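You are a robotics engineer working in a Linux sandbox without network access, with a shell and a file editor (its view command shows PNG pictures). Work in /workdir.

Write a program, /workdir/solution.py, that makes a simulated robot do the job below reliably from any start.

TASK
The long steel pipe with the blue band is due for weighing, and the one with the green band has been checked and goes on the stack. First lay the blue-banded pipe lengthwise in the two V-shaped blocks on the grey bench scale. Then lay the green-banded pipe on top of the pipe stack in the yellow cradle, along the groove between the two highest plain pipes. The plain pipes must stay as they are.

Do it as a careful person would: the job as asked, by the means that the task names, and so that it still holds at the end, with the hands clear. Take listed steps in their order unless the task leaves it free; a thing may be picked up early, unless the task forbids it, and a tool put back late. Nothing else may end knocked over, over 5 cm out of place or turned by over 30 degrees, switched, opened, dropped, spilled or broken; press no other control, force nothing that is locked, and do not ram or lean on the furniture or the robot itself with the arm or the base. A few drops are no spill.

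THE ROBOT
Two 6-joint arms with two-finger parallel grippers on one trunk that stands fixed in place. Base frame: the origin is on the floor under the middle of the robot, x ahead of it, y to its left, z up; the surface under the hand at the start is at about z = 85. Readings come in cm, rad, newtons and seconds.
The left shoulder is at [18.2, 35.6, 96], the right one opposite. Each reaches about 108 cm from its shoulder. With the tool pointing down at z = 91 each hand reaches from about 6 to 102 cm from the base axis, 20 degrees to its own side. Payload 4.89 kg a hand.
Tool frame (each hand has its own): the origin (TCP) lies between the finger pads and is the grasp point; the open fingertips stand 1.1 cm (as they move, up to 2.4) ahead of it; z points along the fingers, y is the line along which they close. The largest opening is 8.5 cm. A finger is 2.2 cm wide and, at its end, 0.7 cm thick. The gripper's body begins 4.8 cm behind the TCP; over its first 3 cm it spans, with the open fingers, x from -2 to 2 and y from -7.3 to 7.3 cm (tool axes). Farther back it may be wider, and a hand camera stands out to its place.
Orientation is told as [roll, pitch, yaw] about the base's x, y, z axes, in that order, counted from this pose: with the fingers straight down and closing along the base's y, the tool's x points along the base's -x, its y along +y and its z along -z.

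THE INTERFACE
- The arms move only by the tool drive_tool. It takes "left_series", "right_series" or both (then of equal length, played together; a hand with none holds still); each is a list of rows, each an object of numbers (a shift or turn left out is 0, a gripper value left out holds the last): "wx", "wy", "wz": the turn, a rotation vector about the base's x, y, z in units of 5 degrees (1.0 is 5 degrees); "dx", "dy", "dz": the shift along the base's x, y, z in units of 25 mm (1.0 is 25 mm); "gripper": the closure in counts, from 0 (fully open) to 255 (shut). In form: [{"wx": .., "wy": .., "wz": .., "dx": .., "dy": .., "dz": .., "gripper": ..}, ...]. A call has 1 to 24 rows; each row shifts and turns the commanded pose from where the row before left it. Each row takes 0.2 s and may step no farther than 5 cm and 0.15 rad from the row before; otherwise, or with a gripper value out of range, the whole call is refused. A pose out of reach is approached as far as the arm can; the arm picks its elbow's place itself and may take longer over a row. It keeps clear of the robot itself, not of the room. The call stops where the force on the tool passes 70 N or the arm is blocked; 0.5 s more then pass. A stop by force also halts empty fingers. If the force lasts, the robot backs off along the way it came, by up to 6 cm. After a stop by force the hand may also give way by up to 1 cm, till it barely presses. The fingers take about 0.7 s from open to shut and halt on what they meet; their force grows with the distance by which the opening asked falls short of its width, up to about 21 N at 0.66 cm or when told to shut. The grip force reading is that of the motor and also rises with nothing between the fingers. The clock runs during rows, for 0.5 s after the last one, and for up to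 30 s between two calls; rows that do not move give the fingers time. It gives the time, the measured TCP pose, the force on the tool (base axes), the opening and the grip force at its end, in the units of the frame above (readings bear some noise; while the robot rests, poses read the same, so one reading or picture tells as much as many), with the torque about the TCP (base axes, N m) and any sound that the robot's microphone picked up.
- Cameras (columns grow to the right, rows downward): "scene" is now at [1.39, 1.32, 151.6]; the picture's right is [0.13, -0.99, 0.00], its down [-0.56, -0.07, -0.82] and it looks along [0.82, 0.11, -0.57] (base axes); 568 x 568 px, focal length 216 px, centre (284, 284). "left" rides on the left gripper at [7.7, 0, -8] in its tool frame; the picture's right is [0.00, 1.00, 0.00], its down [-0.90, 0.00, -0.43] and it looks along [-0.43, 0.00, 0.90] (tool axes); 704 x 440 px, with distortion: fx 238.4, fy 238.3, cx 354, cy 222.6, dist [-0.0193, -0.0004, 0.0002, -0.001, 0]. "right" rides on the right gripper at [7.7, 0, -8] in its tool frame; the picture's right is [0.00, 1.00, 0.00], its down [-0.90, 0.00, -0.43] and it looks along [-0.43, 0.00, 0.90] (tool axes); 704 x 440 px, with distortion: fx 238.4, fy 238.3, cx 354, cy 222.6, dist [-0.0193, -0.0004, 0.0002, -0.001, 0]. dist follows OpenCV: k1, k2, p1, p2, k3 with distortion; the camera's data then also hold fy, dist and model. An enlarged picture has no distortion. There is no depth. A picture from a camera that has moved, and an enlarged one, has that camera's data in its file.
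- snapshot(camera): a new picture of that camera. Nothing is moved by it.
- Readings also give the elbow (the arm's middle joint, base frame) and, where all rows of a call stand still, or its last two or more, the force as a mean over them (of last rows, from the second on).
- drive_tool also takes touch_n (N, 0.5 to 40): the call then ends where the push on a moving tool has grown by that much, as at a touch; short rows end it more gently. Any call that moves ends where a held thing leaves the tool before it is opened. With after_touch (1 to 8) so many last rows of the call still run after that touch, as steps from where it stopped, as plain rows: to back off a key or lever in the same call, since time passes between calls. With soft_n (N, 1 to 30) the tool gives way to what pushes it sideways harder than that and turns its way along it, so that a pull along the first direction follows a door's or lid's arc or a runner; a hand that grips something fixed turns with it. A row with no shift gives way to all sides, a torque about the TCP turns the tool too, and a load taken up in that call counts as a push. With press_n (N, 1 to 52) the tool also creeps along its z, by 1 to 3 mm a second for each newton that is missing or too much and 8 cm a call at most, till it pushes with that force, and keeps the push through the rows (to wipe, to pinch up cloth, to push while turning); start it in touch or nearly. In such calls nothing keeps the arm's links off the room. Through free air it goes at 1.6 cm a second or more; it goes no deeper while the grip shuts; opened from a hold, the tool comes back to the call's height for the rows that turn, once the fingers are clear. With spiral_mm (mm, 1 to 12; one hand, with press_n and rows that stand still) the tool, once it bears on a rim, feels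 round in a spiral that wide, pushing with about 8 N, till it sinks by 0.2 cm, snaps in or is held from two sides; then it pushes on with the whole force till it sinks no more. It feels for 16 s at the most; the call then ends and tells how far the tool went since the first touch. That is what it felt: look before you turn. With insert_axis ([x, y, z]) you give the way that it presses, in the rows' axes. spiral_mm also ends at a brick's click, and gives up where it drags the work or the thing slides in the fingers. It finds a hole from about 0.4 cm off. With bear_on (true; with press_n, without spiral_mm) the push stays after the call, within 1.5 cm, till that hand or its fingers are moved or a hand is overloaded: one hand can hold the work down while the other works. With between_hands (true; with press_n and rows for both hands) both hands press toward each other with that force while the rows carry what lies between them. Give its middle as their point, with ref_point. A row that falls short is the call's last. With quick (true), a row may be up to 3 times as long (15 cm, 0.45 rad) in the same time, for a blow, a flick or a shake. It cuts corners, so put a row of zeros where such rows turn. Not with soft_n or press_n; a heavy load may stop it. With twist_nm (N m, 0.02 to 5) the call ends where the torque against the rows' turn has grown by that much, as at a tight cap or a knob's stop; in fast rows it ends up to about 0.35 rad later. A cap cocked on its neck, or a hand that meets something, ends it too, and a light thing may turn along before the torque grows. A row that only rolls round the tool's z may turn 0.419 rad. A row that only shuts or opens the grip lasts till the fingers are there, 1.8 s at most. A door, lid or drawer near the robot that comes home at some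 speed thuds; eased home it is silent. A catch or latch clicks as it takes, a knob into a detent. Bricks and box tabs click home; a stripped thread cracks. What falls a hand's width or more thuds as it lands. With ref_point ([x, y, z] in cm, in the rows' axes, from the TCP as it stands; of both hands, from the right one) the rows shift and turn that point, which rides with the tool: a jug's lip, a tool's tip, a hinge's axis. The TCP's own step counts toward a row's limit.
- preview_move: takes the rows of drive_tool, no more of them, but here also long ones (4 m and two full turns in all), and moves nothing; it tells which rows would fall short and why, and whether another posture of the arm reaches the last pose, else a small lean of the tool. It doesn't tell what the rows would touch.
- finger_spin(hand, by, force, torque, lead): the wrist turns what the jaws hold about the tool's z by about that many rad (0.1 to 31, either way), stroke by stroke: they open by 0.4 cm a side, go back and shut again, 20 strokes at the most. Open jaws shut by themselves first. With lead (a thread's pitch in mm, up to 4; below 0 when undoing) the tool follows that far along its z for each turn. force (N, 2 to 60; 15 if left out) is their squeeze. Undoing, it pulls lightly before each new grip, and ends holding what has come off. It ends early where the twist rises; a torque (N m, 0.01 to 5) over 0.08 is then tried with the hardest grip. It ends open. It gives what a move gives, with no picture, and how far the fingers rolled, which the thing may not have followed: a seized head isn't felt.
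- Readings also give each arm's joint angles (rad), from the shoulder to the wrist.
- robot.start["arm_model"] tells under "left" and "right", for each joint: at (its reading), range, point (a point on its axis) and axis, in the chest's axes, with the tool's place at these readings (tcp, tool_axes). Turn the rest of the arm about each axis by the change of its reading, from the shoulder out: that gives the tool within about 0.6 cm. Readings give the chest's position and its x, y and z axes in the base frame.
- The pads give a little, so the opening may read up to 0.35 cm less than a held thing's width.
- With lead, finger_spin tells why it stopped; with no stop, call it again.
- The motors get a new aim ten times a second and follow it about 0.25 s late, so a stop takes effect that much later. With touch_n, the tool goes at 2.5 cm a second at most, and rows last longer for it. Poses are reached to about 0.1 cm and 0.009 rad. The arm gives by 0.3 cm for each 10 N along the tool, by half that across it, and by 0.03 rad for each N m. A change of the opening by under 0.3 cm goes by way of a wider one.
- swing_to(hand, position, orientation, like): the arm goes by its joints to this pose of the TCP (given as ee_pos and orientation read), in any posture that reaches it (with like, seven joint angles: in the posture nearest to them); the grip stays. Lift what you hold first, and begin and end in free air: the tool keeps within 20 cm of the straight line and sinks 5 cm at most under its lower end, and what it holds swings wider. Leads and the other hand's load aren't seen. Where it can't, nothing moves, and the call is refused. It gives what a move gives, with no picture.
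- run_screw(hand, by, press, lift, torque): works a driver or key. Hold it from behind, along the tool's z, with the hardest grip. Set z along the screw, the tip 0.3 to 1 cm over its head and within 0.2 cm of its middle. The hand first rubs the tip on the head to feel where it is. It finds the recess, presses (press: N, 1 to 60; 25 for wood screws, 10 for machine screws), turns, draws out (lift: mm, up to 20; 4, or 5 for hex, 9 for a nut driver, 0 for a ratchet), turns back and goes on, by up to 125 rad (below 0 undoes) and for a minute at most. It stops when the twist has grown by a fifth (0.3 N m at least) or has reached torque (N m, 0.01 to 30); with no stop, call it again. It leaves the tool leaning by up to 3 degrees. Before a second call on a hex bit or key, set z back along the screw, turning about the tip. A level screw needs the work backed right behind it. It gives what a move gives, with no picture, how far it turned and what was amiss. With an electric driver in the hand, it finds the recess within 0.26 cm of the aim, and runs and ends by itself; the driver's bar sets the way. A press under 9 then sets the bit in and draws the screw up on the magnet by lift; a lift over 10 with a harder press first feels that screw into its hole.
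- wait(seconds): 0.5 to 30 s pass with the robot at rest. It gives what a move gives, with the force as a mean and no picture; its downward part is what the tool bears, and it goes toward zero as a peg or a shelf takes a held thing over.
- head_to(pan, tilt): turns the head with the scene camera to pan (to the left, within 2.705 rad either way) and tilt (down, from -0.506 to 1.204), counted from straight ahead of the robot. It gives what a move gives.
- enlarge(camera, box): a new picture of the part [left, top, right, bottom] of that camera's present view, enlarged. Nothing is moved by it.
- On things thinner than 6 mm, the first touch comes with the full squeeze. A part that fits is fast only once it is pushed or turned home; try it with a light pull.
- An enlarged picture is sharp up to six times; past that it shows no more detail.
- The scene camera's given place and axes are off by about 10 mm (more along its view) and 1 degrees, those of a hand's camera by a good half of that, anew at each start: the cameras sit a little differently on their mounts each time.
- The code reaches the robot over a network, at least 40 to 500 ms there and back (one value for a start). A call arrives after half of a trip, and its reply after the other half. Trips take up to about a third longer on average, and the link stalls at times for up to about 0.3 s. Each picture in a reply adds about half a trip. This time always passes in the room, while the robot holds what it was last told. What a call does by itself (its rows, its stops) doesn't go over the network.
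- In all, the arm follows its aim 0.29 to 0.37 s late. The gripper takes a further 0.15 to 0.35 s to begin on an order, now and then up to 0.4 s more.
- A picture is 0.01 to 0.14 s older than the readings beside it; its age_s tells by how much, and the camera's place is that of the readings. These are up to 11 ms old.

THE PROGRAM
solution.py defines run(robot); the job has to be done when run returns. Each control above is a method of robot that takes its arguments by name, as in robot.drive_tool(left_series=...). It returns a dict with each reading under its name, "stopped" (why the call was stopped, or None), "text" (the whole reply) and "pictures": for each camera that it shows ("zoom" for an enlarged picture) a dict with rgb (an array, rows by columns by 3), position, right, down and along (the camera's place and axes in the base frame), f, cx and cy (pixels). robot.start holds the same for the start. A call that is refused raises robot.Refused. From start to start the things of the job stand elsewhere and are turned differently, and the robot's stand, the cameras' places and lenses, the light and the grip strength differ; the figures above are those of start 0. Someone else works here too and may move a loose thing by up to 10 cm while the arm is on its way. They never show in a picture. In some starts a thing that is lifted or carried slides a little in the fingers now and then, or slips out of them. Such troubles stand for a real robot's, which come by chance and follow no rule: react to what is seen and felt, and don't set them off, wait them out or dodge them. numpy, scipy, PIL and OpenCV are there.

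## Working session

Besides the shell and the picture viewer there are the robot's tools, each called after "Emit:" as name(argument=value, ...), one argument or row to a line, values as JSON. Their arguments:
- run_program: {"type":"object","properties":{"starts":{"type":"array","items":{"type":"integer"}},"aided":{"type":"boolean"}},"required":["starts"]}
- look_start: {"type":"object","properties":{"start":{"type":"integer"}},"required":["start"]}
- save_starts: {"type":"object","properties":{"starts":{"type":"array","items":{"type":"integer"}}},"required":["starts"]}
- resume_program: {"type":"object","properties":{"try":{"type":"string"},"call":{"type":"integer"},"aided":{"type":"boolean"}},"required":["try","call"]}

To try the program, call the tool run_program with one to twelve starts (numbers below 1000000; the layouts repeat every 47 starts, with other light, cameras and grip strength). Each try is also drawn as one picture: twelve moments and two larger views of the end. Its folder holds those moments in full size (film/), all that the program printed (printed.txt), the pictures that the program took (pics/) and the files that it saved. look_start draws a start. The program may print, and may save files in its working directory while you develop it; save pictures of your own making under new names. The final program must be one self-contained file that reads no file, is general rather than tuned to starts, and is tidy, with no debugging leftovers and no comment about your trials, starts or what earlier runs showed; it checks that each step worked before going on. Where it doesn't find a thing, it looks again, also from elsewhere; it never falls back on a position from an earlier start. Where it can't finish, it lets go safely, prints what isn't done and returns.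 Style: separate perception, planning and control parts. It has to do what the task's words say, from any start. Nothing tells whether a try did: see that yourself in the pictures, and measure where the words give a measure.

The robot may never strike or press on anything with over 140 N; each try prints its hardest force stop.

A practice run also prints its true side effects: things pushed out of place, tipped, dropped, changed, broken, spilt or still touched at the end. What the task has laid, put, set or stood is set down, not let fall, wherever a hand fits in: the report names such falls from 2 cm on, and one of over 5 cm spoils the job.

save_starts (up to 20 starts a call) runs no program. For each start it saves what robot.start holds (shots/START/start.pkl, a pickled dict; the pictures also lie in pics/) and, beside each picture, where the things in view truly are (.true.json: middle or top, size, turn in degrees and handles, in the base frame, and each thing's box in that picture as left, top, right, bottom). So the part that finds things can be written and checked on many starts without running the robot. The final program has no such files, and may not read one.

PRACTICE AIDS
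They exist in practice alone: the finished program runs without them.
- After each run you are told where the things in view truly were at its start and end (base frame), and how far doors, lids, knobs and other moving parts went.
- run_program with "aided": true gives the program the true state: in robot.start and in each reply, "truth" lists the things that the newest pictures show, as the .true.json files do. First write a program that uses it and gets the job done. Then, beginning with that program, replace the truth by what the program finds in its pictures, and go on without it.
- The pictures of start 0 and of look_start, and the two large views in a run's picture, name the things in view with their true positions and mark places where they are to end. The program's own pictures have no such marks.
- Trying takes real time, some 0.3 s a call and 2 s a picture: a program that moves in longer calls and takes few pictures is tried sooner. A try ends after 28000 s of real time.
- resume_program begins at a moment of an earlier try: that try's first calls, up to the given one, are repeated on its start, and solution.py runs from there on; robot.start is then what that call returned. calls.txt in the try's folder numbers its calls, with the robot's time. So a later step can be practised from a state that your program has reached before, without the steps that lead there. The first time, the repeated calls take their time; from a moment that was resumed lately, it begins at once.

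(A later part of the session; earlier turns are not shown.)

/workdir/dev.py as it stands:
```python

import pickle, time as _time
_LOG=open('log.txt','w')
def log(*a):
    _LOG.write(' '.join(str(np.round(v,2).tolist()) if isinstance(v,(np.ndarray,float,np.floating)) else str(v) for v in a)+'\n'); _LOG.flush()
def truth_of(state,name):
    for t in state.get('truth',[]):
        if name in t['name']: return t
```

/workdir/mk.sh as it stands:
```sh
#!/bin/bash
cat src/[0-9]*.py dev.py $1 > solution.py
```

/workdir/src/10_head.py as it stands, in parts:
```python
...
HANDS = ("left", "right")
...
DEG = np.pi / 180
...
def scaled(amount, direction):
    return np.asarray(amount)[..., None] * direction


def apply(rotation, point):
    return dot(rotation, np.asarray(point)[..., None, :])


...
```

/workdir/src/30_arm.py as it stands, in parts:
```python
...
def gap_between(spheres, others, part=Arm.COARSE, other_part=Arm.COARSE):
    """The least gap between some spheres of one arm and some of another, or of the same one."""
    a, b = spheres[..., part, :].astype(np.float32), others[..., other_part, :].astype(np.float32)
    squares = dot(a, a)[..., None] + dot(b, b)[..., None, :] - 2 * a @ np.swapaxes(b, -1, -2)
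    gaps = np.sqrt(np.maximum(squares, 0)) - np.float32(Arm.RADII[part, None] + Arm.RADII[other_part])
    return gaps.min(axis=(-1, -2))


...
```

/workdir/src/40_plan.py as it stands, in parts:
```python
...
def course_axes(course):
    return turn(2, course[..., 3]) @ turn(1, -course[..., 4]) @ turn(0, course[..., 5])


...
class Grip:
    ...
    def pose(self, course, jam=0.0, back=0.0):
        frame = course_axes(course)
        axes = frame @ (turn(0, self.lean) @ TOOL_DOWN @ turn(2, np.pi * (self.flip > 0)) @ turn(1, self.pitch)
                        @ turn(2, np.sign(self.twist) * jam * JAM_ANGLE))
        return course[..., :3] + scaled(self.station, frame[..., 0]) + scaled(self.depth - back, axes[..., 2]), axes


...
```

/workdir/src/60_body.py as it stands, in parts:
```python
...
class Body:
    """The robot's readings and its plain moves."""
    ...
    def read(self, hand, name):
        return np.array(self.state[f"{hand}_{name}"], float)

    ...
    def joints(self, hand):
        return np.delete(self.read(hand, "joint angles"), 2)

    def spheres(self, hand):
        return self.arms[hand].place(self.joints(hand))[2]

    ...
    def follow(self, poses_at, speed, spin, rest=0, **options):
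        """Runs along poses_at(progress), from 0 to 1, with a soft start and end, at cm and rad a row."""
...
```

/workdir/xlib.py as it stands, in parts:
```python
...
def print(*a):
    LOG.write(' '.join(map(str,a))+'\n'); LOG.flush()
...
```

```bash
cd /workdir; f=runs/017_start0/log.txt; wc -l $f; grep -v "^  " $f; awk '/MOVE/{n++} n==1||n==2' $f | cut -c1-190
```

```text
309 runs/017_start0/log.txt
mount left [-1.02, 0.64, -0.24] [0.06, 0.22, 0.14] 307
mount right [-0.26, -0.26, -0.17] [-0.19, -0.14, 0.05] 123
SEE v8 blue [76.04, 50.31, 110.66] [-179.08, 0.71] err [0.24, 0.31, -0.24]
SEE v8 green [79.77, -20.18, 94.41] [179.94, 0.12] err [-0.03, -0.18, 0.01]
SEE v8 scale [74.38, -37.5] -1.72 [74.0, -37.2, 92.3]
SEE v8 gauge [75.99, -20.06] 0.29 
SEE v8 cradle [76.1, 50.05] 0.08 
SEE v10 blue [75.81, 49.99, 111.02] [179.87, 0.02] err [0.01, -0.01, 0.12]
MOVE blue f0.00 u0.6 l s-10 l0 p0 f0 t0 goal [62.6, 50.03, 110.9, 0.08, 0.0, 0.0] z [110.9, 110.9]
SEE v13 blue [63.22, 49.86, 111.17] [179.46, -0.68] err [0.02, -0.14, 0.27]
MOVE blue f0.00 u4.7 l s12 l15 p-1 f0 t0 r s-19 l43 p-1 f0 t1 goal [44.19, 9.66, 88.8, 86.19, 0.0, -22.24] z [111.17, 114.84, 118.31, 93.43, 88.8]
SEE v17 scale [74.45, -37.75] -1.73 [74.0, -37.2, 92.3]
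SEE v19 blue [44.48, 9.32, 88.51] [-95.01, 0.9] err [-0.02, 0.12, -0.29]
MOVE blue f0.00 u2.5 l s19 l0 p-1 f1 t1 r s-6 l-1 p-0 f1 t0 goal [74.45, -37.75, 96.1, 178.27, 0.0, 29.13] z [88.51, 104.02, 116.97, 101.79, 96.1]
TROUBLE the hands were stopped with the pipe
SEE v23 scale [74.02, -37.25] 0.3 [74.0, -37.2, 92.3]
SEE v25 blue NONE (array([0.06185588, 0.3736228 ]), array([0.50901186, 0.63378596]), array([0.63729554, 0.65279853]))
SEE v33 blue NONE (array([0.        , 0.        , 0.        , 0.        , 0.        ,
SEE v33 green [79.77, -20.18, 94.41] [179.94, 0.12] err [-0.03, -0.18, 0.01]
SEE v33 scale [74.02, -37.25] 0.3 [74.0, -37.2, 92.3]
SEE v33 gauge [75.99, -20.06] 0.29 
SEE v33 cradle [76.1, 50.05] 0.08 
SEE v41 blue [86.27, -26.26, 91.46] [-20.76, -2.08] err [34.27, -21.66, -4.74]
SEE v41 green [79.77, -20.18, 94.41] [179.94, 0.12] err [-0.03, -0.18, 0.01]
SEE v41 scale [74.02, -37.25] 0.3 [74.0, -37.2, 92.3]
SEE v41 gauge [75.99, -20.06] 0.29 
SEE v41 cradle [76.1, 50.05] 0.08 
SEE v43 blue NONE (array([0.18992272, 0.1934284 ]), array([0.61654055, 0.69741297]), array([0.54191893, 0.72235745]))
SEE v51 blue NONE (array([0.        , 0.        , 0.        , 0.        , 0.        ,
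SEE v51 green [79.77, -20.18, 94.41] [179.94, 0.12] err [-0.03, -0.18, 0.01]
SEE v51 scale [74.02, -37.25] 0.3 [74.0, -37.2, 92.3]
SEE v51 gauge [75.99, -20.06] 0.29 
SEE v51 cradle [76.1, 50.05] 0.08 
SEE v59 blue NONE (array([0.        , 0.        , 0.        , 0.        , 0.        ,
SEE v59 green [79.77, -20.18, 94.41] [179.94, 0.12] err [-0.03, -0.18, 0.01]
SEE v59 scale [74.02, -37.25] 0.3 [74.0, -37.2, 92.3]
SEE v59 gauge [75.99, -20.06] 0.29 
SEE v59 cradle [76.1, 50.05] 0.08 
SEE v67 blue [52.03, -4.64, 96.04] [-71.88, 20.64] err [0.03, -0.04, -0.16]
SEE v67 green [79.77, -20.18, 94.41] [179.94, 0.12] err [-0.03, -0.18, 0.01]
SEE v67 scale [74.02, -37.25] 0.3 [74.0, -37.2, 92.3]
SEE v67 gauge [75.99, -20.06] 0.29 
SEE v67 cradle [76.1, 50.05] 0.08 
SEE v69 blue [52.06, -4.64, 95.97] [-71.72, 20.76] err [0.06, -0.04, -0.23]
MOVE blue f0.00 u1.0 l s8 l0 p-0 f1 t0 r s-8 l0 p-0 f0 t1 goal [47.08, 15.39, 88.8, 91.12, 0.0, -0.21] z [95.97, 102.23, 102.08, 92.3, 88.8]
SEE v73 scale [73.63, -36.87] 1.72 [74.0, -37.2, 92.3]
SEE v75 blue [46.95, 15.8, 88.75] [-90.46, 0.39] err [-0.05, 0.1, -0.05]
MOVE blue f0.00 u2.3 l s16 l1 p-2 f1 t1 r s-8 l-3 p2 f1 t0 goal [72.37, -36.91, 96.1, 181.72, 0.0, 31.21] z [88.75, 92.4, 112.62, 103.85, 96.1]
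SEE v79 scale [74.08, -37.22] -0.01 [74.0, -37.2, 92.3]
SEE v81 blue [72.47, -37.3, 96.01] [0.11, 0.94] err [-0.03, -0.1, -0.19]
MOVE blue f0.00 u0.0 r s0 l0 p0 f0 t1 goal [74.08, -37.22, 96.1, -0.01, 0.0, 0.0] z [96.1, 96.1]
SEE v84 scale [73.69, -36.81] 1.72 [74.0, -37.2, 92.3]
SEE v86 blue [73.19, -37.29, 96.02] [0.01, 1.08] err [-0.11, -0.09, -0.18]
SEE v88 green [79.79, -19.96, 94.57] [-179.83, -1.12] err [-0.01, 0.04, 0.17]
MOVE green f0.00 u2.5 l s8 l22 p-2 f1 t1 r s-7 l-8 p-1 f1 t0 goal [46.62, 15.89, 88.8, -268.99, 0.0, 0.01] z [94.57, 109.35, 93.46, 92.3, 88.8]
SEE v92 green [46.36, 16.12, 88.56] [91.09, 0.72] err [0.06, -0.08, -0.24]
MOVE green f0.00 u7.1 l s12 l-22 p-1 f0 t0 r s-19 l16 p-3 f0 t1 goal [64.7, 50.03, 110.9, 0.08, 0.0, 30.72] z [88.56, 91.71, 117.8, 113.9, 110.9]
SEE v96 green [65.41, 49.91, 111.08] [0.04, -0.15] err [0.41, -0.09, 0.18]
MOVE green f0.00 u0.7 l s0 l-0 p-0 f0 t0 goal [76.1, 50.05, 110.9, 0.08, 0.0, 0.0] z [110.9, 110.9]
SEE v99 green [74.95, 49.92, 111.04] [-0.12, -0.22] err [0.25, -0.08, 0.14]
MOVE blue f0.00 u0.6 l s-10 l0 p0 f0 t0 goal [62.6, 50.03, 110.9, 0.08, 0.0, 0.0] z [110.9, 110.9]
  42 go_straight/take L 66.2 50.0 117.6 F[-1, 0, 0] T-0.0 o8.53 | [75.8, 50.0, 110.9]  
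  47 _straddle/take L 66.3 50.0 109.9 F[-1, 0, 1] T-0.0 o8.53 | [75.8, 50.0, 110.9] stopped in row 23 (left hand): the force on the tool changed by as muc 
  49 _straddle/take L 66.3 50.0 110.2 F[0, 0, 0] T-0.0 o8.53 | [75.8, 50.0, 110.9]  
  51 take/slide L 66.2 50.0 110.2 F[-1, 2, 0] T-0.2 o7.57 | [75.8, 50.0, 110.9]  
  55 _twist/take L 66.3 50.0 110.0 F[0, 0, -5] T1.7 o8.34 | [75.8, 50.0, 110.9]  
  58 _lead/slide L 63.2 50.0 110.0 F[11, 3, -7] T1.2 o8.42 | [72.8, 50.0, 110.9]  
  59 _twist/_tighten L 63.2 50.0 110.0 F[11, 3, -7] T1.6 o8.42 | [72.8, 50.0, 110.9]  
  62 _lead/slide L 60.0 50.0 110.1 F[13, -1, -5] T1.5 o8.44 | [69.8, 50.0, 110.9]  
  65 _lead/slide L 56.5 50.0 110.2 F[12, -1, -1] T1.2 o8.54 | [66.4, 50.0, 110.9]  
  67 _twist/_tighten L 56.5 50.0 110.2 F[8, -3, 0] T1.4 o8.54 | [66.4, 50.0, 110.9]  
  70 _lead/slide L 53.2 50.0 110.2 F[13, 0, -2] T1.2 o8.54 | [63.2, 50.0, 110.9]  
  72 _twist/_tighten L 53.2 50.0 110.2 F[13, -1, -3] T1.4 o8.54 | [63.2, 50.0, 110.9]  
  73 settle/slide L 53.2 50.0 110.2 F[6, 0, -2] T1.3 o8.54 | [63.2, 50.0, 110.9]  
  75 settle/slide L 53.2 50.0 110.2 F[6, 0, 0] T1.7 o8.59 | [63.2, 50.0, 110.9]  
  76 settle/slide L 53.2 50.0 110.2 F[4, 0, 0] T1.7 o8.59 | [63.2, 50.0, 110.9]  
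  78 settle/slide L 53.2 50.0 110.2 F[3, 0, 0] T1.6 o8.59 | [63.2, 50.0, 110.9]  
  81 _twist/leave L 53.1 50.0 110.4 F[-1, 4, 1] T-0.1 o7.60 | [63.2, 50.0, 110.9]  
  84 leave/slide L 53.1 49.9 110.1 F[-1, 0, 0] T-0.0 o8.55 | [63.2, 50.0, 110.9]  
  87 leave/slide L 53.2 50.1 117.5 F[0, 0, 1] T-0.0 o8.55 | [63.2, 50.0, 110.9]  
SEE v13 blue [63.22, 49.86, 111.17] [179.46, -0.68] err [0.02, -0.14, 0.27]
MOVE blue f0.00 u4.7 l s12 l15 p-1 f0 t0 r s-19 l43 p-1 f0 t1 goal [44.19, 9.66, 88.8, 86.19, 0.0, -22.24] z [111.17, 114.84, 118.31, 93.43, 88.8]
  112 go_straight/take L 75.5 48.1 117.8 F[0, 0, 0] T-0.0 o8.55 R 43.8 45.4 115.7 F[0, 0, 0] T-0.0 o8.50 | [63.2, 50.0, 110.9]  
  118 _straddle/take L 75.8 50.0 110.4 F[1, 2, 2] T-0.0 o8.54 | [63.2, 50.0, 110.9] stopped in row 24 (left hand): the force on the tool changed by as muc 
  120 _straddle/take L 75.8 50.0 110.5 F[1, 0, 0] T-0.0 o8.52 | [63.2, 50.0, 110.9]  
  125 _straddle/take R 44.0 50.6 110.2 F[0, 1, 0] T-0.0 o8.50 | [63.2, 50.0, 110.9] stopped in row 23 (right hand): the force on the tool changed by as mu 
  127 _straddle/take R 44.0 50.5 110.3 F[-1, 0, 0] T-0.0 o8.50 | [63.2, 50.0, 110.9]  
  129 take L 75.8 50.0 110.7 F[0, 3, 4] T0.1 o7.60 R 44.0 50.6 110.3 F[0, 2, 2] T0.1 o7.59 | [63.2, 50.0, 110.9]  
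  132 _twist/take L 75.7 50.1 110.5 F[-1, 2, -1] T1.6 o8.40 R 44.0 50.6 110.2 F[0, 8, 0] T-1.0 o8.40 | [63.2, 50.0, 110.9]  
  134 _twist/_tighten L 75.8 50.1 110.5 F[0, 3, 0] T1.6 o8.51 R 44.0 50.6 110.3 F[-2, 0, 0] T-1.9 o8.55 | [63.2, 50.0, 110.9]  
  136 _twist/_tighten L 75.8 50.1 110.5 F[2, 4, 0] T2.8 o8.61 R 44.0 50.6 110.3 F[2, 10, 1] T-1.9 o8.60 | [63.2, 50.0, 110.9]  
  137 _twist/_tighten L 75.8 50.1 110.5 F[1, 3, 1] T2.8 o8.61 R 44.0 50.6 110.3 F[2, 7, 0] T-2.4 o8.60 | [63.2, 50.0, 110.9]  
  141 _lead/carry L 73.9 50.0 114.1 F[1, 1, -31] T2.5 o8.61 R 42.0 50.5 113.8 F[-1, -1, -16] T-2.6 o8.60 | [61.2, 50.0, 114.1]  
  142 _meet/carry L 73.9 50.0 114.3 F[1, 1, -31] T2.5 o8.61 R 42.0 50.5 114.1 F[-1, -1, -16] T-2.5 o8.60 | [61.2, 50.0, 114.3]  
  147 _lead/carry L 68.7 41.5 116.0 F[1, -1, -34] T2.7 o8.61 R 38.8 30.2 116.0 F[0, 2, -12] T-3.8 o8.68 | [56.8, 37.1, 115.8]  
  151 _lead/carry L 61.9 32.2 117.6 F[1, 0, -34] T3.0 o8.61 R 38.2 10.8 117.8 F[0, 1, -12] T-3.8 o8.68 | [52.4, 23.8, 117.5]  
  155 _lead/carry L 54.0 27.9 105.3 F[4, 3, -35] T3.0 o8.65 R 39.9 -0.8 105.4 F[-4, -3, -13] T-3.9 o8.68 | [48.4, 16.5, 105.1]  
  159 _lead/carry L 45.2 21.9 92.7 F[0, -3, -36] T3.0 o8.65 R 42.7 -9.6 93.0 F[0, 1, -11] T-3.9 o8.68 | [44.2, 9.3, 92.5]  
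  162 _lead/lay L 45.1 21.9 90.1 F[2, -3, -36] T2.7 o8.65 R 42.7 -9.6 90.3 F[-2, 2, -11] T-3.9 o8.68 | [44.1, 9.3, 89.9]  
  163 settle/lay L 45.1 21.8 89.7 F[2, -4, -34] T2.7 o8.65 R 42.7 -9.6 90.0 F[-2, 3, -13] T-3.9 o8.68 | [44.1, 9.2, 89.6]  
  165 settle/lay L 45.2 21.8 89.3 F[0, -3, -32] T3.1 o8.65 R 42.7 -9.6 89.7 F[0, 5, -15] T-3.3 o8.68 | [44.1, 9.2, 89.2]  
  167 settle/lay L 45.2 21.9 89.2 F[-1, 3, -22] T3.2 o8.65 R 42.7 -9.6 89.3 F[-1, -2, -14] T-3.4 o8.68 | [44.2, 9.2, 88.9]  
  168 settle/lay L 45.2 21.8 89.2 F[-1, 0, -16] T2.6 o8.65 R 42.6 -9.6 89.2 F[-1, -5, -5] T-4.9 o8.68 | [44.1, 9.2, 88.8]  
  170 settle/lay L 45.2 21.8 89.1 F[3, 1, 2] T3.0 o8.61 R 42.6 -9.6 89.1 F[-5, 2, -6] T-4.0 o8.68 | [44.2, 9.2, 88.8]  
  172 settle/lay L 45.2 21.8 89.0 F[5, 0, 0] T3.0 o8.67 R 42.6 -9.6 89.1 F[-5, 2, -2] T-3.9 o8.68 | [44.1, 9.2, 88.8]  
  173 settle/lay L 45.2 21.9 89.0 F[4, 1, -2] T2.9 o8.67 R 42.6 -9.6 89.1 F[-6, 0, -2] T-3.8 o8.68 | [44.1, 9.2, 88.8]  
  175 settle/lay L 45.2 21.9 89.0 F[1, -1, 1] T3.4 o8.67 R 42.6 -9.6 89.1 F[-4, 1, -2] T-2.7 o8.68 | [44.1, 9.2, 88.8]  
  176 settle/lay L 45.2 21.9 89.0 F[-4, 0, 0] T3.5 o8.67 R 42.6 -9.6 89.1 F[0, 0, -2] T-2.7 o8.68 | [44.1, 9.2, 88.8]  
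  178 settle/lay L 45.2 21.9 89.0 F[4, 4, -1] T2.9 o8.67 R 42.5 -9.6 89.1 F[-5, 0, 4] T-3.8 o8.68 | [44.1, 9.2, 88.8]  
  180 settle/lay L 45.2 21.9 88.9 F[-1, 3, -1] T3.6 o8.67 R 42.5 -9.6 89.0 F[0, 0, -2] T-2.7 o8.68 | [44.1, 9.2, 88.8]  
  183 _twist/leave L 45.3 22.0 88.7 F[1, -1, -10] T0.3 o7.62 R 42.4 -9.6 88.9 F[-2, -1, 1] T0.3 o7.58 | [44.1, 9.3, 88.8]  
  186 leave L 45.2 22.0 88.9 F[4, 0, 0] T0.0 o8.51 R 42.5 -9.6 89.0 F[2, -1, -1] T0.0 o8.51 | [44.5, 9.2, 88.8]  
  189 leave L 44.2 22.0 95.5 F[-1, 0, 0] T0.0 o8.51 R 45.1 -9.9 95.5 F[1, 0, -1] T-0.0 o8.51 | [44.5, 9.2, 88.8]  
SEE v17 scale [74.45, -37.75] -1.73 [74.0, -37.2, 92.3]
SEE v19 blue [44.48, 9.32, 88.51] [-95.01, 0.9] err [-0.02, 0.12, -0.29]
```

View /workdir/runs/017_start0/film.png

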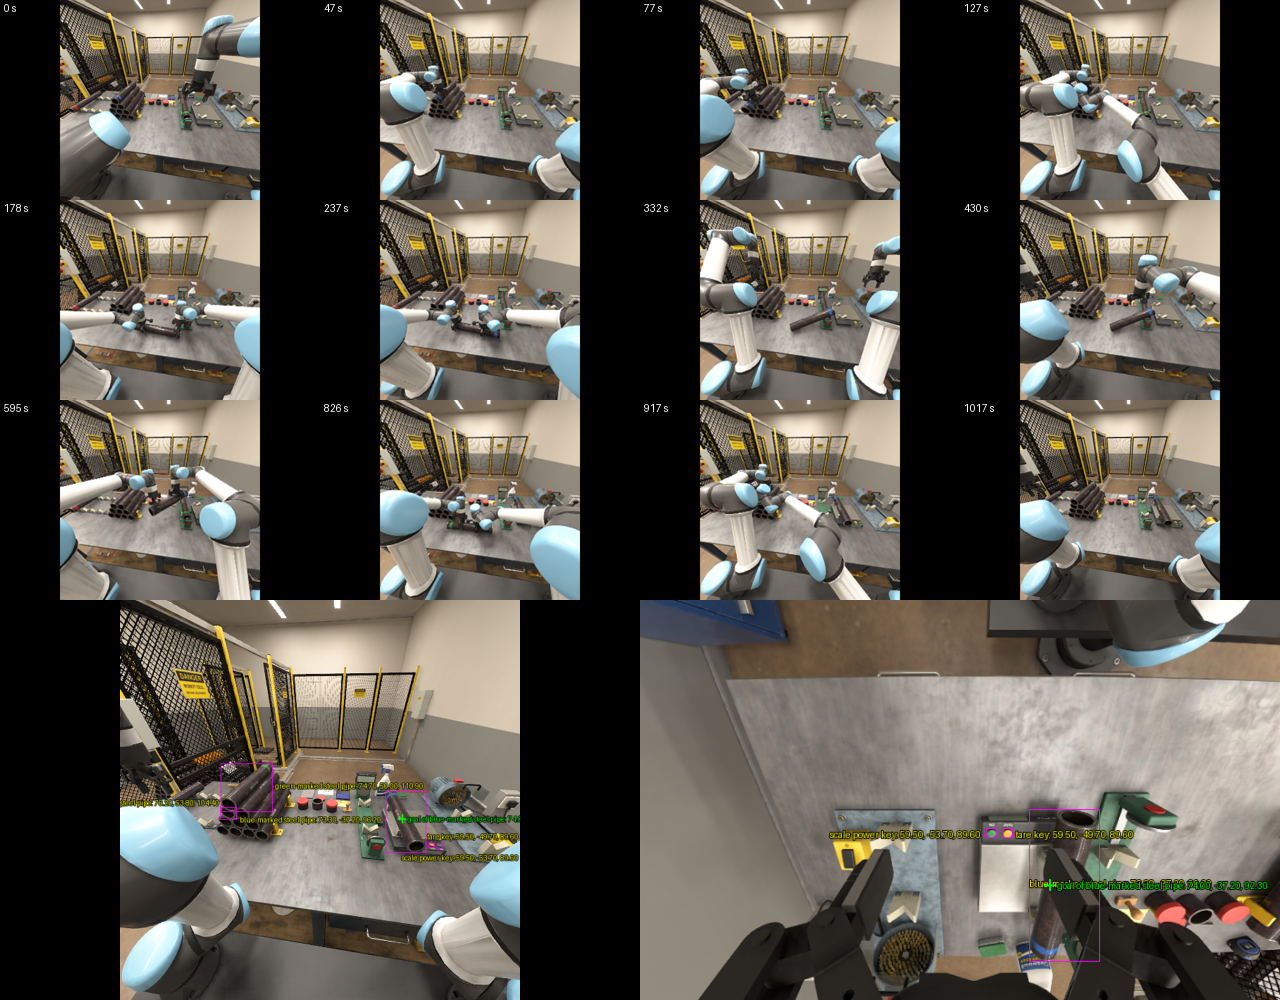

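```bash
cd /workdir; f=runs/017_start0/log.txt; awk '/MOVE/{n++} n==3' $f | grep -v SEE | cut -c1-230 | head -32;  awk '/MOVE/{n++} n==5||n==6' $f | grep -v SEE | cut -c1-150 | sed 's/stopped in.*//' | tail -n +8; grep -n -i "stop" runs/017_start0/calls.txt | grep -v touch | cut -c1-400 | head -3
```

```text
MOVE blue f0.00 u2.5 l s19 l0 p-1 f1 t1 r s-6 l-1 p-0 f1 t0 goal [74.45, -37.75, 96.1, 178.27, 0.0, 29.13] z [88.51, 104.02, 116.97, 101.79, 96.1]
  225 go_straight/take L 46.1 28.8 94.8 F[-1, 0, 0] T0.0 o8.51 R 43.9 3.2 95.3 F[0, 0, 0] T0.0 o8.51 | [44.5, 9.2, 88.8]  
  230 _straddle/take L 46.1 28.5 87.8 F[-1, 0, 0] T0.0 o8.51 | [44.5, 9.2, 88.8] stopped in row 20 (left hand): the force on the tool changed by as muc 
  232 _straddle/take L 46.1 28.6 88.0 F[0, -1, 0] T-0.0 o8.51 | [44.5, 9.2, 88.8]  
  237 _straddle/take R 44.0 3.1 87.8 F[0, -1, 1] T-0.0 o8.51 | [44.5, 9.2, 88.8] stopped in row 22 (right hand): the force on the tool changed by as mu 
  239 _straddle/take R 44.0 3.0 88.0 F[0, 1, 0] T0.0 o8.51 | [44.5, 9.2, 88.8]  
  241 take L 46.2 28.6 88.1 F[1, 0, 3] T-0.1 o7.56 R 44.0 3.0 88.0 F[1, 1, 0] T0.3 o7.57 | [44.5, 9.2, 88.8]  
  244 _twist/take L 46.1 28.6 87.9 F[0, -2, 0] T-1.6 o8.40 R 43.9 3.0 87.8 F[-3, 2, 1] T1.6 o8.35 | [44.4, 9.2, 88.8]  
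  245 _twist/_tighten L 46.1 28.5 87.9 F[-2, 1, 0] T-1.3 o8.56 R 43.9 3.0 87.9 F[-2, 0, 1] T1.4 o8.54 | [44.4, 9.2, 88.8]  
  247 _twist/_tighten L 46.1 28.6 87.9 F[1, -2, 0] T-2.3 o8.59 R 43.9 3.0 88.0 F[-1, 0, 0] T2.4 o8.57 | [44.4, 9.2, 88.8]  
  253 _lead/carry L 46.2 28.6 103.2 F[-1, -3, -11] T-2.0 o8.64 R 44.1 3.0 103.1 F[1, 2, -36] T2.3 o8.57 | [44.6, 9.2, 103.7]  
  254 _lead/carry L 46.1 28.6 103.4 F[-1, -1, -11] T-2.1 o8.64 R 44.0 3.0 103.3 F[1, 3, -36] T2.2 o8.57 | [44.5, 9.2, 103.9]  
  256 _twist/_tighten L 46.2 28.7 103.5 F[3, 0, -12] T-3.7 o8.64 R 43.9 3.0 103.3 F[-5, 1, -34] T2.9 o8.57 | [44.4, 9.2, 103.9]  
  260 _lead/carry L 45.8 15.9 109.6 F[3, 3, -12] T-4.1 o8.67 R 54.0 -8.5 109.8 F[-4, -2, -34] T2.9 o8.63 | [52.0, -2.7, 109.8]  
  262 _meet/carry L 45.9 15.9 110.0 F[3, 0, -13] T-4.0 o8.67 R 53.9 -8.5 109.9 F[-3, 0, -33] T3.0 o8.63 | [52.0, -2.7, 110.0]  
  264 _lead/carry L 46.0 12.7 110.5 F[12, 1, -37] T-1.4 o8.62 R 56.2 -10.7 113.2 F[-2, 0, 2] T-0.0 o7.34 | [52.3, -5.4, 106.2] stopped in row 6 (right hand): the force on the tool passed its limit  
  266 settle L 45.9 12.6 111.6 F[0, 0, 0] T0.0 o4.62 R 56.2 -10.9 111.5 F[0, 0, 0] T-0.0 o0.00 | [52.0, -4.6, 96.2] stopped in row 3 (left hand): the held thing left the tool; the comman 
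  268 _twist/leave L 45.9 12.6 111.6 F[0, 0, 0] T0.0 o0.01 R 56.1 -11.0 111.6 F[0, -1, 0] T0.0 o0.00 | [52.0, -4.6, 96.2]  
  271 leave L 45.9 12.6 111.6 F[0, 0, 0] T-0.0 o8.48 R 56.1 -11.0 111.6 F[0, 0, -1] T-0.0 o8.48 | [52.0, -4.6, 96.2]  
  274 leave L 46.8 13.2 119.0 F[0, 0, 0] T-0.0 o8.48 R 57.1 -10.6 119.1 F[1, 0, 0] T-0.0 o8.48 | [52.0, -4.6, 96.2]  
TROUBLE the hands were stopped with the pipe
       0.        , 0.        , 0.26682475]), array([0.        , 0.        , 0.08895408, 0.4748964 , 0.48747647,
       0.57206351, 0.65738553, 0.75021428]), array([0.        , 0.        , 0.29571304, 0.53154057, 0.56584567,
       0.57616478, 0.57889938, 0.58569872]))
       0.        , 0.        , 0.27606052]), array([0.        , 0.        , 0.07112104, 0.47636825, 0.49094823,
       0.58830637, 0.65871334, 0.7553528 ]), array([0.        , 0.        , 0.28875485, 0.54615051, 0.57087719,
       0.58314019, 0.5864321 , 0.61477387]))
       0.        , 0.29447535, 0.30178314]), array([0.        , 0.        , 0.        , 0.11111111, 0.41773131,
       0.48728523, 0.89347261, 0.89471817]), array([0.        , 0.        , 0.        , 0.07441394, 0.24563625,
       0.49038014, 0.55749708, 0.73927301]))
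  576 take L 47.1 31.6 88.0 F[1, -1, 0] T-0.0 o7.54 R 46.9 8.3 88.1 F[-1, 0, 0] T-0.1 o7.61 | [47.0, 15.7, 88.8]  
  579 _twist/take L 47.0 31.6 87.9 F[-6, 0, 0] T-1.4 o8.40 R 46.9 8.2 87.9 F[1, 1, 0] T1.3 o8.44 | [46.9, 15.7, 88.8]  
  580 _twist/_tighten L 47.1 31.6 87.9 F[-3, -1, 0] T-1.6 o8.55 R 46.9 8.2 87.9 F[2, 0, 0] T1.9 o8.56 | [46.9, 15.7, 88.8]  
  582 _twist/_tighten L 47.0 31.7 88.0 F[-4, 0, -1] T-2.0 o8.59 R 46.9 8.2 88.0 F[0, 1, 0] T2.2 o8.59 | [46.9, 15.7, 88.8]  
  584 _twist/_tighten L 47.0 31.7 88.0 F[-6, 4, 0] T-2.6 o8.61 R 46.9 8.2 88.0 F[5, 0, 0] T2.7 o8.59 | [46.9, 15.7, 88.8]  
  587 _lead/carry L 47.1 31.7 91.8 F[1, -2, -16] T-2.9 o8.61 R 46.9 8.2 91.5 F[0, 2, -30] T2.9 o8.64 | [46.9, 15.7, 92.3]  
  591 _lead/carry L 47.1 21.5 101.8 F[-1, 3, -16] T-2.9 o8.61 R 56.1 -0.2 101.7 F[2, -3, -31] T2.9 o8.64 | [53.3, 6.8, 102.5]  
  595 _lead/carry L 48.3 8.9 112.0 F[1, 2, -16] T-3.4 o8.61 R 65.0 -7.5 111.8 F[0, -2, -31] T2.9 o8.60 | [59.7, -2.3, 111.8]  
  598 _lead/carry L 50.0 -6.2 109.0 F[-1, 2, -16] T-3.2 o8.61 R 70.5 -17.6 108.9 F[1, -2, -31] T2.9 o8.63 | [63.9, -14.0, 109.0]  
  602 _lead/carry L 52.7 -21.8 106.1 F[-3, -1, -15] T-2.8 o8.60 R 75.5 -27.4 106.0 F[2, 0, -31] T2.9 o8.62 | [68.1, -25.9, 105.4]  
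  606 _lead/carry L 56.5 -37.7 103.1 F[-5, 0, -15] T-2.8 o8.60 R 79.9 -37.1 103.0 F[6, 0, -30] T2.7 o8.62 | [72.4, -37.6, 102.5]  
  610 _lead/lay L 56.6 -37.6 98.1 F[-4, 7, -6] T-3.0 o8.60 R 80.0 -37.0 97.7 F[7, 2, -23] T2.5 o8.62 | [72.5, -37.5, 97.2]  
  612 settle/lay L 56.6 -37.4 98.1 F[-2, 8, -4] T-3.1 o8.60 R 80.0 -36.9 97.3 F[4, 3, -21] T2.4 o8.62 | [72.5, -37.4, 96.9]  
  613 settle/lay L 56.6 -37.2 98.0 F[-3, 11, -3] T-3.2 o8.60 R 80.0 -36.9 97.0 F[4, 3, -17] T2.4 o8.62 | [72.5, -37.4, 96.7]  
  615 settle/lay L 56.6 -37.1 97.9 F[0, 10, -5] T-3.0 o8.60 R 80.1 -36.9 97.0 F[0, -3, -4] T2.5 o8.62 | [72.5, -37.3, 96.7]  
  616 settle/lay L 56.6 -37.0 97.8 F[1, 9, -3] T-2.8 o8.60 R 80.0 -36.9 96.9 F[0, -2, -2] T2.8 o8.62 | [72.5, -37.3, 96.6]  
  618 settle/lay L 56.6 -36.9 97.7 F[2, 8, -3] T-2.6 o8.60 R 80.0 -36.9 96.9 F[-1, -3, -1] T3.0 o8.62 | [72.5, -37.3, 96.5]  
  620 settle/lay L 56.6 -36.9 97.7 F[2, 8, -2] T-2.5 o8.60 R 80.1 -36.9 96.8 F[2, -2, 2] T3.0 o8.62 | [72.5, -37.3, 96.5]  
  621 settle/lay L 56.6 -36.8 97.7 F[-1, 8, -2] T-2.5 o8.60 R 80.1 -36.9 96.8 F[3, -2, 2] T3.2 o8.62 | [72.5, -37.3, 96.4]  
  623 settle/lay L 56.6 -36.7 97.6 F[1, 6, -3] T-2.3 o8.60 R 80.0 -37.0 96.7 F[1, -1, -1] T3.3 o8.62 | [72.5, -37.2, 96.4]  
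  624 settle/lay L 56.6 -36.6 97.5 F[-1, 5, -1] T-2.2 o8.60 R 80.0 -37.0 96.7 F[1, 1, -4] T3.4 o8.62 | [72.5, -37.2, 96.3]  
  626 settle/lay L 56.6 -36.6 97.5 F[0, 5, -2] T-2.1 o8.60 R 80.0 -37.0 96.7 F[1, 2, -4] T3.4 o8.62 | [72.5, -37.2, 96.3]  
  628 settle/lay L 56.6 -36.5 97.5 F[0, 6, -1] T-2.1 o8.60 R 80.0 -37.0 96.6 F[-3, -1, -2] T3.5 o8.64 | [72.5, -37.2, 96.3]  
  629 settle/lay L 56.6 -36.5 97.5 F[-1, 7, -3] T-2.0 o8.60 R 80.0 -37.0 96.6 F[2, -3, 1] T3.4 o8.64 | [72.5, -37.2, 96.3]  
  631 settle/lay L 56.5 -36.4 97.5 F[-1, 7, -1] T-2.2 o8.60 R 80.0 -37.0 96.6 F[1, -4, -2] T3.6 o8.64 | [72.5, -37.2, 96.3]  
  632 settle/lay L 56.5 -36.4 97.5 F[3, 0, 2] T-2.0 o8.60 R 80.0 -37.0 96.6 F[2, 0, -1] T3.7 o8.64 | [72.5, -37.2, 96.2]  
  634 settle/lay L 56.5 -36.4 97.5 F[2, 0, 3] T-2.1 o8.60 R 80.0 -37.0 96.6 F[2, -1, -2] T3.7 o8.64 | [72.5, -37.2, 96.2]  
  636 settle/lay L 56.6 -36.4 97.5 F[3, 0, 3] T-1.9 o8.60 R 80.0 -37.0 96.5 F[-3, -1, -2] T3.5 o8.64 | [72.5, -37.2, 96.2]  
  637 settle/lay L 56.6 -36.4 97.5 F[1, 1, 4] T-2.1 o8.60 R 80.0 -37.0 96.5 F[3, 0, 0] T3.9 o8.64 | [72.5, -37.2, 96.2]  
  639 settle/lay L 56.6 -36.4 97.6 F[1, 1, 2] T-1.8 o8.60 R 80.0 -37.0 96.5 F[-2, -1, 1] T3.4 o8.64 | [72.5, -37.2, 96.2]  
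  642 _twist/leave L 56.6 -36.3 97.6 F[2, 0, 4] T0.4 o7.59 R 80.2 -37.1 96.4 F[2, -2, 2] T0.0 o7.68 | [72.5, -37.2, 96.2]  
  645 leave L 56.5 -36.3 97.7 F[1, 1, 0] T-0.0 o8.53 R 80.2 -37.0 96.5 F[1, 0, 0] T-0.1 o8.53 | [72.5, -37.2, 96.2]  
  648 leave L 56.0 -32.6 103.2 F[-1, 0, -1] T-0.0 o8.53 R 80.2 -33.6 102.2 F[0, 0, 0] T0.0 o8.53 | [72.5, -37.2, 96.2]  
MOVE blue f0.00 u0.0 r s0 l0 p0 f0 t1 goal [74.08, -37.22, 96.1, -0.01, 0.0, 0.0] z [96.1, 96.1]
  676 go_straight/take R 72.5 -37.2 102.7 F[-1, 0, 0] T-0.0 o8.53 | [72.5, -37.2, 96.2]  
  682 _straddle/take R 72.5 -37.2 95.2 F[0, 1, 0] T0.0 o8.53 | [72.5, -37.2, 96.2] 
  684 _straddle/take R 72.5 -37.2 95.4 F[1, 0, 1] T0.0 o8.53 | [72.5, -37.2, 96.2]  
  686 take/slide R 72.5 -37.2 95.4 F[1, -2, 0] T0.1 o7.58 | [72.5, -37.2, 96.2]  
  689 _twist/take R 72.5 -37.2 95.2 F[3, -5, 0] T-1.8 o8.38 | [72.5, -37.2, 96.2]  
  691 _lead/slide R 73.5 -37.2 95.2 F[-17, -5, 0] T-1.0 o8.48 | [73.2, -37.2, 96.2]  
  693 _twist/_tighten R 73.6 -37.2 95.2 F[-16, -4, 1] T-1.0 o8.57 | [73.2, -37.2, 96.2]  
  695 _twist/_tighten R 73.7 -37.2 95.2 F[-13, -4, -1] T-1.2 o8.55 | [73.2, -37.2, 96.2]  
  696 _twist/_tighten R 73.7 -37.2 95.2 F[-9, -4, 0] T-2.1 o8.55 | [73.2, -37.2, 96.2]  
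  698 settle/slide R 73.7 -37.2 95.2 F[-5, -2, 0] T-1.8 o8.55 | [73.3, -37.2, 96.2]  
  700 settle/slide R 73.8 -37.2 95.2 F[-2, 0, 0] T-1.8 o8.55 | [73.3, -37.2, 96.2]  
  703 _twist/leave R 73.9 -37.2 95.5 F[0, -4, 0] T-0.1 o7.61 | [73.3, -37.2, 96.2]  
  705 leave/slide R 73.9 -37.1 95.4 F[0, 0, 0] T-0.0 o8.54 | [73.3, -37.2, 96.2]  
  708 leave/slide R 73.9 -37.2 103.0 F[0, 0, 0] T-0.0 o8.54 | [73.3, -37.2, 96.2]  
```

```bash
cd /workdir; sed -n 1,3p runs/017_start0/calls.txt | cut -c1-300; grep -E " 26[0-9](\.[0-9]+)? ?s" runs/017_start0/calls.txt | cut -c1-300; ls runs/017_start0/film;  f=runs/017_start0/log.txt; awk '/MOVE/{n++} n==4||n>=7' $f | grep -E "MOVE|carry|_lead" | cut -c1-150
```

```text
1 3.6 s drive_tool
2 4.0 s snapshot
3 4.5 s snapshot
101 260.0 s drive_tool
102 261.8 s drive_tool
103 263.7 s drive_tool
104 265.6 s drive_tool
105 268.1 s drive_tool
00_0s.png
01_47s.png
02_77s.png
03_127s.png
04_178s.png
05_237s.png
06_332s.png
07_430s.png
08_595s.png
09_826s.png
10_917s.png
11_1017s.png
MOVE blue f0.00 u1.0 l s8 l0 p-0 f1 t0 r s-8 l0 p-0 f0 t1 goal [47.08, 15.39, 88.8, 91.12, 0.0, -0.21] z [95.97, 102.23, 102.08, 92.3, 88.8]
  482 _lead/carry L 49.4 3.4 98.9 F[2, 2, -26] T2.2 o8.58 R 53.9 -10.4 104.3 F[-1, -3, -20] T-2.6 o8.64 | [51.5, -3.1, 102.3]  
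  486 _lead/carry L 48.1 15.9 100.1 F[2, -2, -21] T3.4 o8.59 R 50.5 1.0 102.6 F[-2, 1, -25] T-3.7 o8.64 | [49.3, 8.9, 101.8]  
  490 _lead/carry L 47.0 22.9 91.7 F[2, -2, -22] T3.3 o8.65 R 47.1 7.6 91.5 F[-2, 3, -26] T-3.8 o8.64 | [47.0, 15.6, 91.9]  
  492 _lead/lay L 47.0 23.0 90.2 F[5, -4, -24] T3.1 o8.65 R 47.1 7.7 89.9 F[-5, 4, -23] T-3.9 o8.64 | [47.0, 15.7, 90.4]  
MOVE green f0.00 u2.5 l s8 l22 p-2 f1 t1 r s-7 l-8 p-1 f1 t0 goal [46.62, 15.89, 88.8, -268.99, 0.0, 0.01] z [94.57, 109.35, 93.46, 92.3, 88.8]
  781 _lead/carry L 67.5 -20.3 107.7 F[-1, -4, -31] T-2.2 o8.64 R 83.0 -19.8 108.3 F[1, 4, -16] T2.5 o8.57 | [75.4, -19.9, 108.7]  
  783 _lead/carry L 67.5 -20.3 107.9 F[-2, -2, -32] T-2.3 o8.64 R 82.9 -19.8 108.5 F[1, 2, -14] T2.4 o8.57 | [75.3, -20.0, 108.9]  
  785 _meet/carry L 67.5 -20.3 108.4 F[0, -2, -36] T-2.6 o8.64 R 82.9 -19.8 108.5 F[0, 1, -11] T2.6 o8.57 | [75.3, -19.9, 109.1]  
  789 _lead/carry L 60.7 -4.5 100.7 F[1, -1, -35] T-2.7 o8.64 R 75.1 -9.9 100.7 F[0, 0, -11] T2.5 o8.57 | [68.1, -7.2, 101.3]  
  793 _lead/carry L 55.1 11.0 93.0 F[1, -1, -35] T-2.7 o8.64 R 66.4 0.5 93.0 F[-1, 1, -12] T2.5 o8.57 | [60.9, 5.8, 93.6]  
  795 _meet/carry L 55.1 11.1 92.7 F[0, -1, -34] T-2.6 o8.64 R 66.4 0.5 92.8 F[0, 2, -12] T2.5 o8.57 | [60.9, 5.8, 93.4]  
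  800 _lead/carry L 46.2 24.1 91.6 F[2, 3, -38] T-3.2 o8.64 R 46.9 8.4 91.7 F[-3, -3, -9] T2.6 o8.57 | [46.7, 16.2, 92.0]  
  802 _lead/lay L 46.2 24.0 90.1 F[0, 2, -37] T-3.1 o8.64 R 46.9 8.4 90.2 F[-2, -4, -10] T2.6 o8.57 | [46.7, 16.2, 90.4]  
MOVE green f0.00 u7.1 l s12 l-22 p-1 f0 t0 r s-19 l16 p-3 f0 t1 goal [64.7, 50.03, 110.9, 0.08, 0.0, 30.72] z [88.56, 91.71, 117.8, 113.9, 110.9]
  883 _lead/carry L 46.3 28.2 91.1 F[-3, 0, -33] T3.0 o8.62 R 46.5 -3.1 91.2 F[1, 1, -12] T-2.3 o8.61 | [46.3, 16.2, 91.9]  
  887 _lead/carry L 47.6 36.7 104.2 F[-4, 2, -36] T3.1 o8.62 R 46.2 5.5 104.1 F[3, -2, -12] T-2.4 o8.61 | [47.0, 24.7, 104.9]  
  891 _lead/carry L 48.7 45.1 117.1 F[-4, 0, -32] T3.3 o8.62 R 46.0 14.0 117.0 F[4, 0, -14] T-2.3 o8.61 | [47.7, 33.1, 117.6]  
  895 _lead/carry L 65.1 49.8 115.0 F[-5, 3, -34] T3.5 o8.62 R 41.9 28.8 115.1 F[5, -2, -13] T-2.4 o8.63 | [56.2, 41.8, 115.5]  
  900 _lead/carry L 76.8 50.3 113.0 F[-4, 5, -35] T3.3 o8.62 R 45.5 50.5 113.1 F[3, -4, -13] T-2.8 o8.63 | [64.8, 50.4, 113.5]  
  902 _meet/carry L 76.9 50.3 113.1 F[2, 5, -32] T3.3 o8.62 R 45.4 50.6 113.3 F[-1, -5, -14] T-2.3 o8.60 | [64.9, 50.4, 113.6]  
  904 _lead/lay L 76.9 50.4 112.2 F[3, 5, -32] T3.4 o8.62 R 45.4 50.6 112.3 F[-2, -6, -13] T-2.4 o8.60 | [64.9, 50.4, 112.7]  
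MOVE green f0.00 u0.7 l s0 l-0 p-0 f0 t0 goal [76.1, 50.05, 110.9, 0.08, 0.0, 0.0] z [110.9, 110.9]
  981 _lead/slide L 68.6 50.0 110.0 F[-15, -2, 0] T1.1 o8.44 | [68.0, 50.0, 110.9]  
  986 _lead/slide L 72.1 50.0 110.0 F[-14, -3, -1] T1.2 o8.47 | [71.3, 50.0, 110.9]  
  990 _lead/slide L 75.7 50.0 110.0 F[-14, -3, 0] T1.3 o8.55 | [74.7, 50.0, 110.9]  
```

```bash
cd /workdir; cat > e3.py <<'E'
def run(robot):
    body=Body(robot)
    robot.snapshot(camera='right')
    def P(tag):
        s=body.state; t=[t for t in s['truth'] if 'blue' in t['name']]
        print(tag,'%.1f'%s['time'],*[(h[0],body.pose(h)[0].round(1).tolist(),body.force(h).round().tolist(),body.read(h,'wrist_torque').round(1).tolist(),float(body.read(h,'opening'))) for h in HANDS],t and t[0]['centre'],s['stopped'])
    P('start'); print(body.joints('left'),body.joints('right'),gap_between(body.spheres('left'),body.spheres('right')))
    c0=np.array([52,-2.7,110.5,107*DEG,0,7*DEG]); ax=course_axes(c0); seats={h:(body.pose(h)[0]-c0[:3])@ax for h in HANDS}
    d=np.array([7.5,-12,6.5,22*DEG,0,7*DEG])/8
    def poses(c): a=course_axes(c); return {h:(c[:,:3]+apply(a,s),a) for h,s in seats.items()}
    for k in range(8):
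        ok=body.follow(lambda p:poses(c0+scaled(k+p,d)),1.6,0.06); P(k)
        if not ok: print(body.state['text']); break
    robot.snapshot(camera='scene')
E
./mk.sh e3.py
```

```text
(no output)
```

Emit:
resume_program(
  try="017_start0",
  call=102,
  aided=true,
)

```text
start 0: the program ran to its end; ended at 267 s after 4 calls; force stops 1, the hardest at 70 N; side effects: stack pipe top is still touched; picture: runs/018_start0/film.png
truly, at the start (base frame, cm): blue-marked steel pipe middle [75.8, 50.0, 110.9], turned -90.0 degrees; scale cradle top [74.0, -37.2, 92.3], turned -90.0 degrees; green-marked steel pipe middle [79.8, -20.0, 94.4], turned -90.0 degrees; pipe stack top top [76.0, 50.0, 107.1], turned -90.0 degrees; gauge anvil middle [52.0, -20.0, 93.0], slid to -0.0 (shut 0.0, open 6.2)
truly, at the end (base frame, cm): blue-marked steel pipe middle [51.4, -5.9, 106.0], turned 13.0 degrees; scale cradle top [74.0, -37.2, 92.3], turned -90.0 degrees; green-marked steel pipe middle [79.8, -20.0, 94.4], turned -90.0 degrees; pipe stack top top [76.0, 50.0, 107.1], turned -90.0 degrees; gauge anvil middle [52.0, -20.0, 93.0], slid to -0.0 (shut 0.0, open 6.2); rubber stamp middle [88.0, -8.0, 88.9], turned -85.0 degrees; red end cap middle [88.5, 3.0, 90.5], turned -10.0 degrees; pipe sample ring middle [88.5, 3.0, 88.0], turned -10.0 degrees; bench scale middle [72.0, -43.7, 89.6], turned -90.0 degrees; steel pipe middle [75.3, 38.4, 91.2], turned -90.0 degrees; steel pipe middle [75.9, 42.3, 97.8], turned -90.0 degrees; tare key middle [59.5, -49.7, 89.6], slid to -0.0 (shut 0.0, open 0.4)
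truly, parts that move: gauge anvil slides from 0 (shut) to 62 (open) mm: -0 at the start, -0 to -0 on the way, -0 at the end; tare key slides from 0 (shut) to 4 (open) mm: -0 at the start, -0 to -0 on the way, -0 at the end; scale power key slides from 0 (shut) to 4 (open) mm: -0 at the start, -0 to -0 on the way, -0 at the end; gauge power key slides from 0 (shut) to 4 (open) mm: -0 at the start, -0 to -0 on the way, -0 at the end; deburrer hood turns from 0 (shut) to 100 (open) degrees: -0 at the start, -0 to -0 on the way, -0 at the end; left bench drawer slides from 0 (shut) to 340 (open) mm: 0 at the start, 0 to 0 on the way, 0 at the end
start 261.8 ('l', [45.8, 15.9, 110.0], [4.0, 0.0, -15.0], [0.7, 0.6, 3.9], 8.68) ('r', [53.9, -8.5, 109.9], [-3.0, 0.0, -32.0], [0.0, -0.4, -3.0], 8.62) [52.0, -2.7, 110.0] None
[ 0.244 -0.04   1.7    1.56   1.477 -1.347] [0.379 0.246 1.381 1.518 1.571 1.333] 12.092567
0 264.1 ('l', [45.9, 14.1, 110.8], [3.0, 1.0, -13.0], [0.6, 0.5, 3.8], 8.68) ('r', [55.1, -10.0, 110.8], [-3.0, -1.0, -34.0], [-0.1, -0.3, -3.0], 8.62) [52.9, -4.2, 110.8] None
1 265.8 ('l', [45.9, 13.0, 111.2], [5.0, -4.0, -21.0], [3.9, 1.1, 1.9], 8.68) ('r', [56.0, -10.8, 111.7], [-2.0, 0.0, -4.0], [-0.1, -0.0, 0.0], 7.87) [53.2, -5.2, 109.6] stopped in row 4 (right hand): the force on the tool passed its limit at 70 N (the readings are from after the stop); the commanded pose is now the measured one
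time: 265.8
left_ee_pos: [45.92, 12.97, 111.2]
left_orientation: [-0.142, -0.028, -1.508]
left_force: [5.2, -3.9, -20.6]
left_wrist_torque: [3.94, 1.08, 1.87]
left_opening: 8.68
left_finger_force: 21.2
left_joint angles: [0.316, 0.017, 0.0, 1.607, 1.504, 1.494, -1.199]
left_elbow: [6.34, 41.16, 138.3]
right_ee_pos: [56.01, -10.83, 111.69]
right_orientation: [-0.136, 0.026, -0.911]
right_force: [-1.7, 0.3, -4.5]
right_wrist_torque: [-0.07, -0.04, 0.05]
right_opening: 7.87
right_finger_force: 4.1
right_joint angles: [0.337, 0.276, 0.0, 1.292, 1.431, 1.59, 1.246]
right_elbow: [16.86, -37.55, 136.9]
left joints allow a turn about the tool's z of: [1.745, -4.189]
right joints allow a turn about the tool's z of: [1.745, -4.189]
chest position: [0.06, 0.02, 96.0]
chest axes: [[1.0, 0.0001, -0.0008], [-0.0001, 1.0, -0.0002], [0.0008, 0.0002, 1.0]]
head pan, tilt: [0.131, 0.604]
stops so far: 1, the hardest at 70 N
stopped in row 4 (right hand): the force on the tool passed its limit at 70 N (the readings are from after the stop); the commanded pose is now the measured one
```

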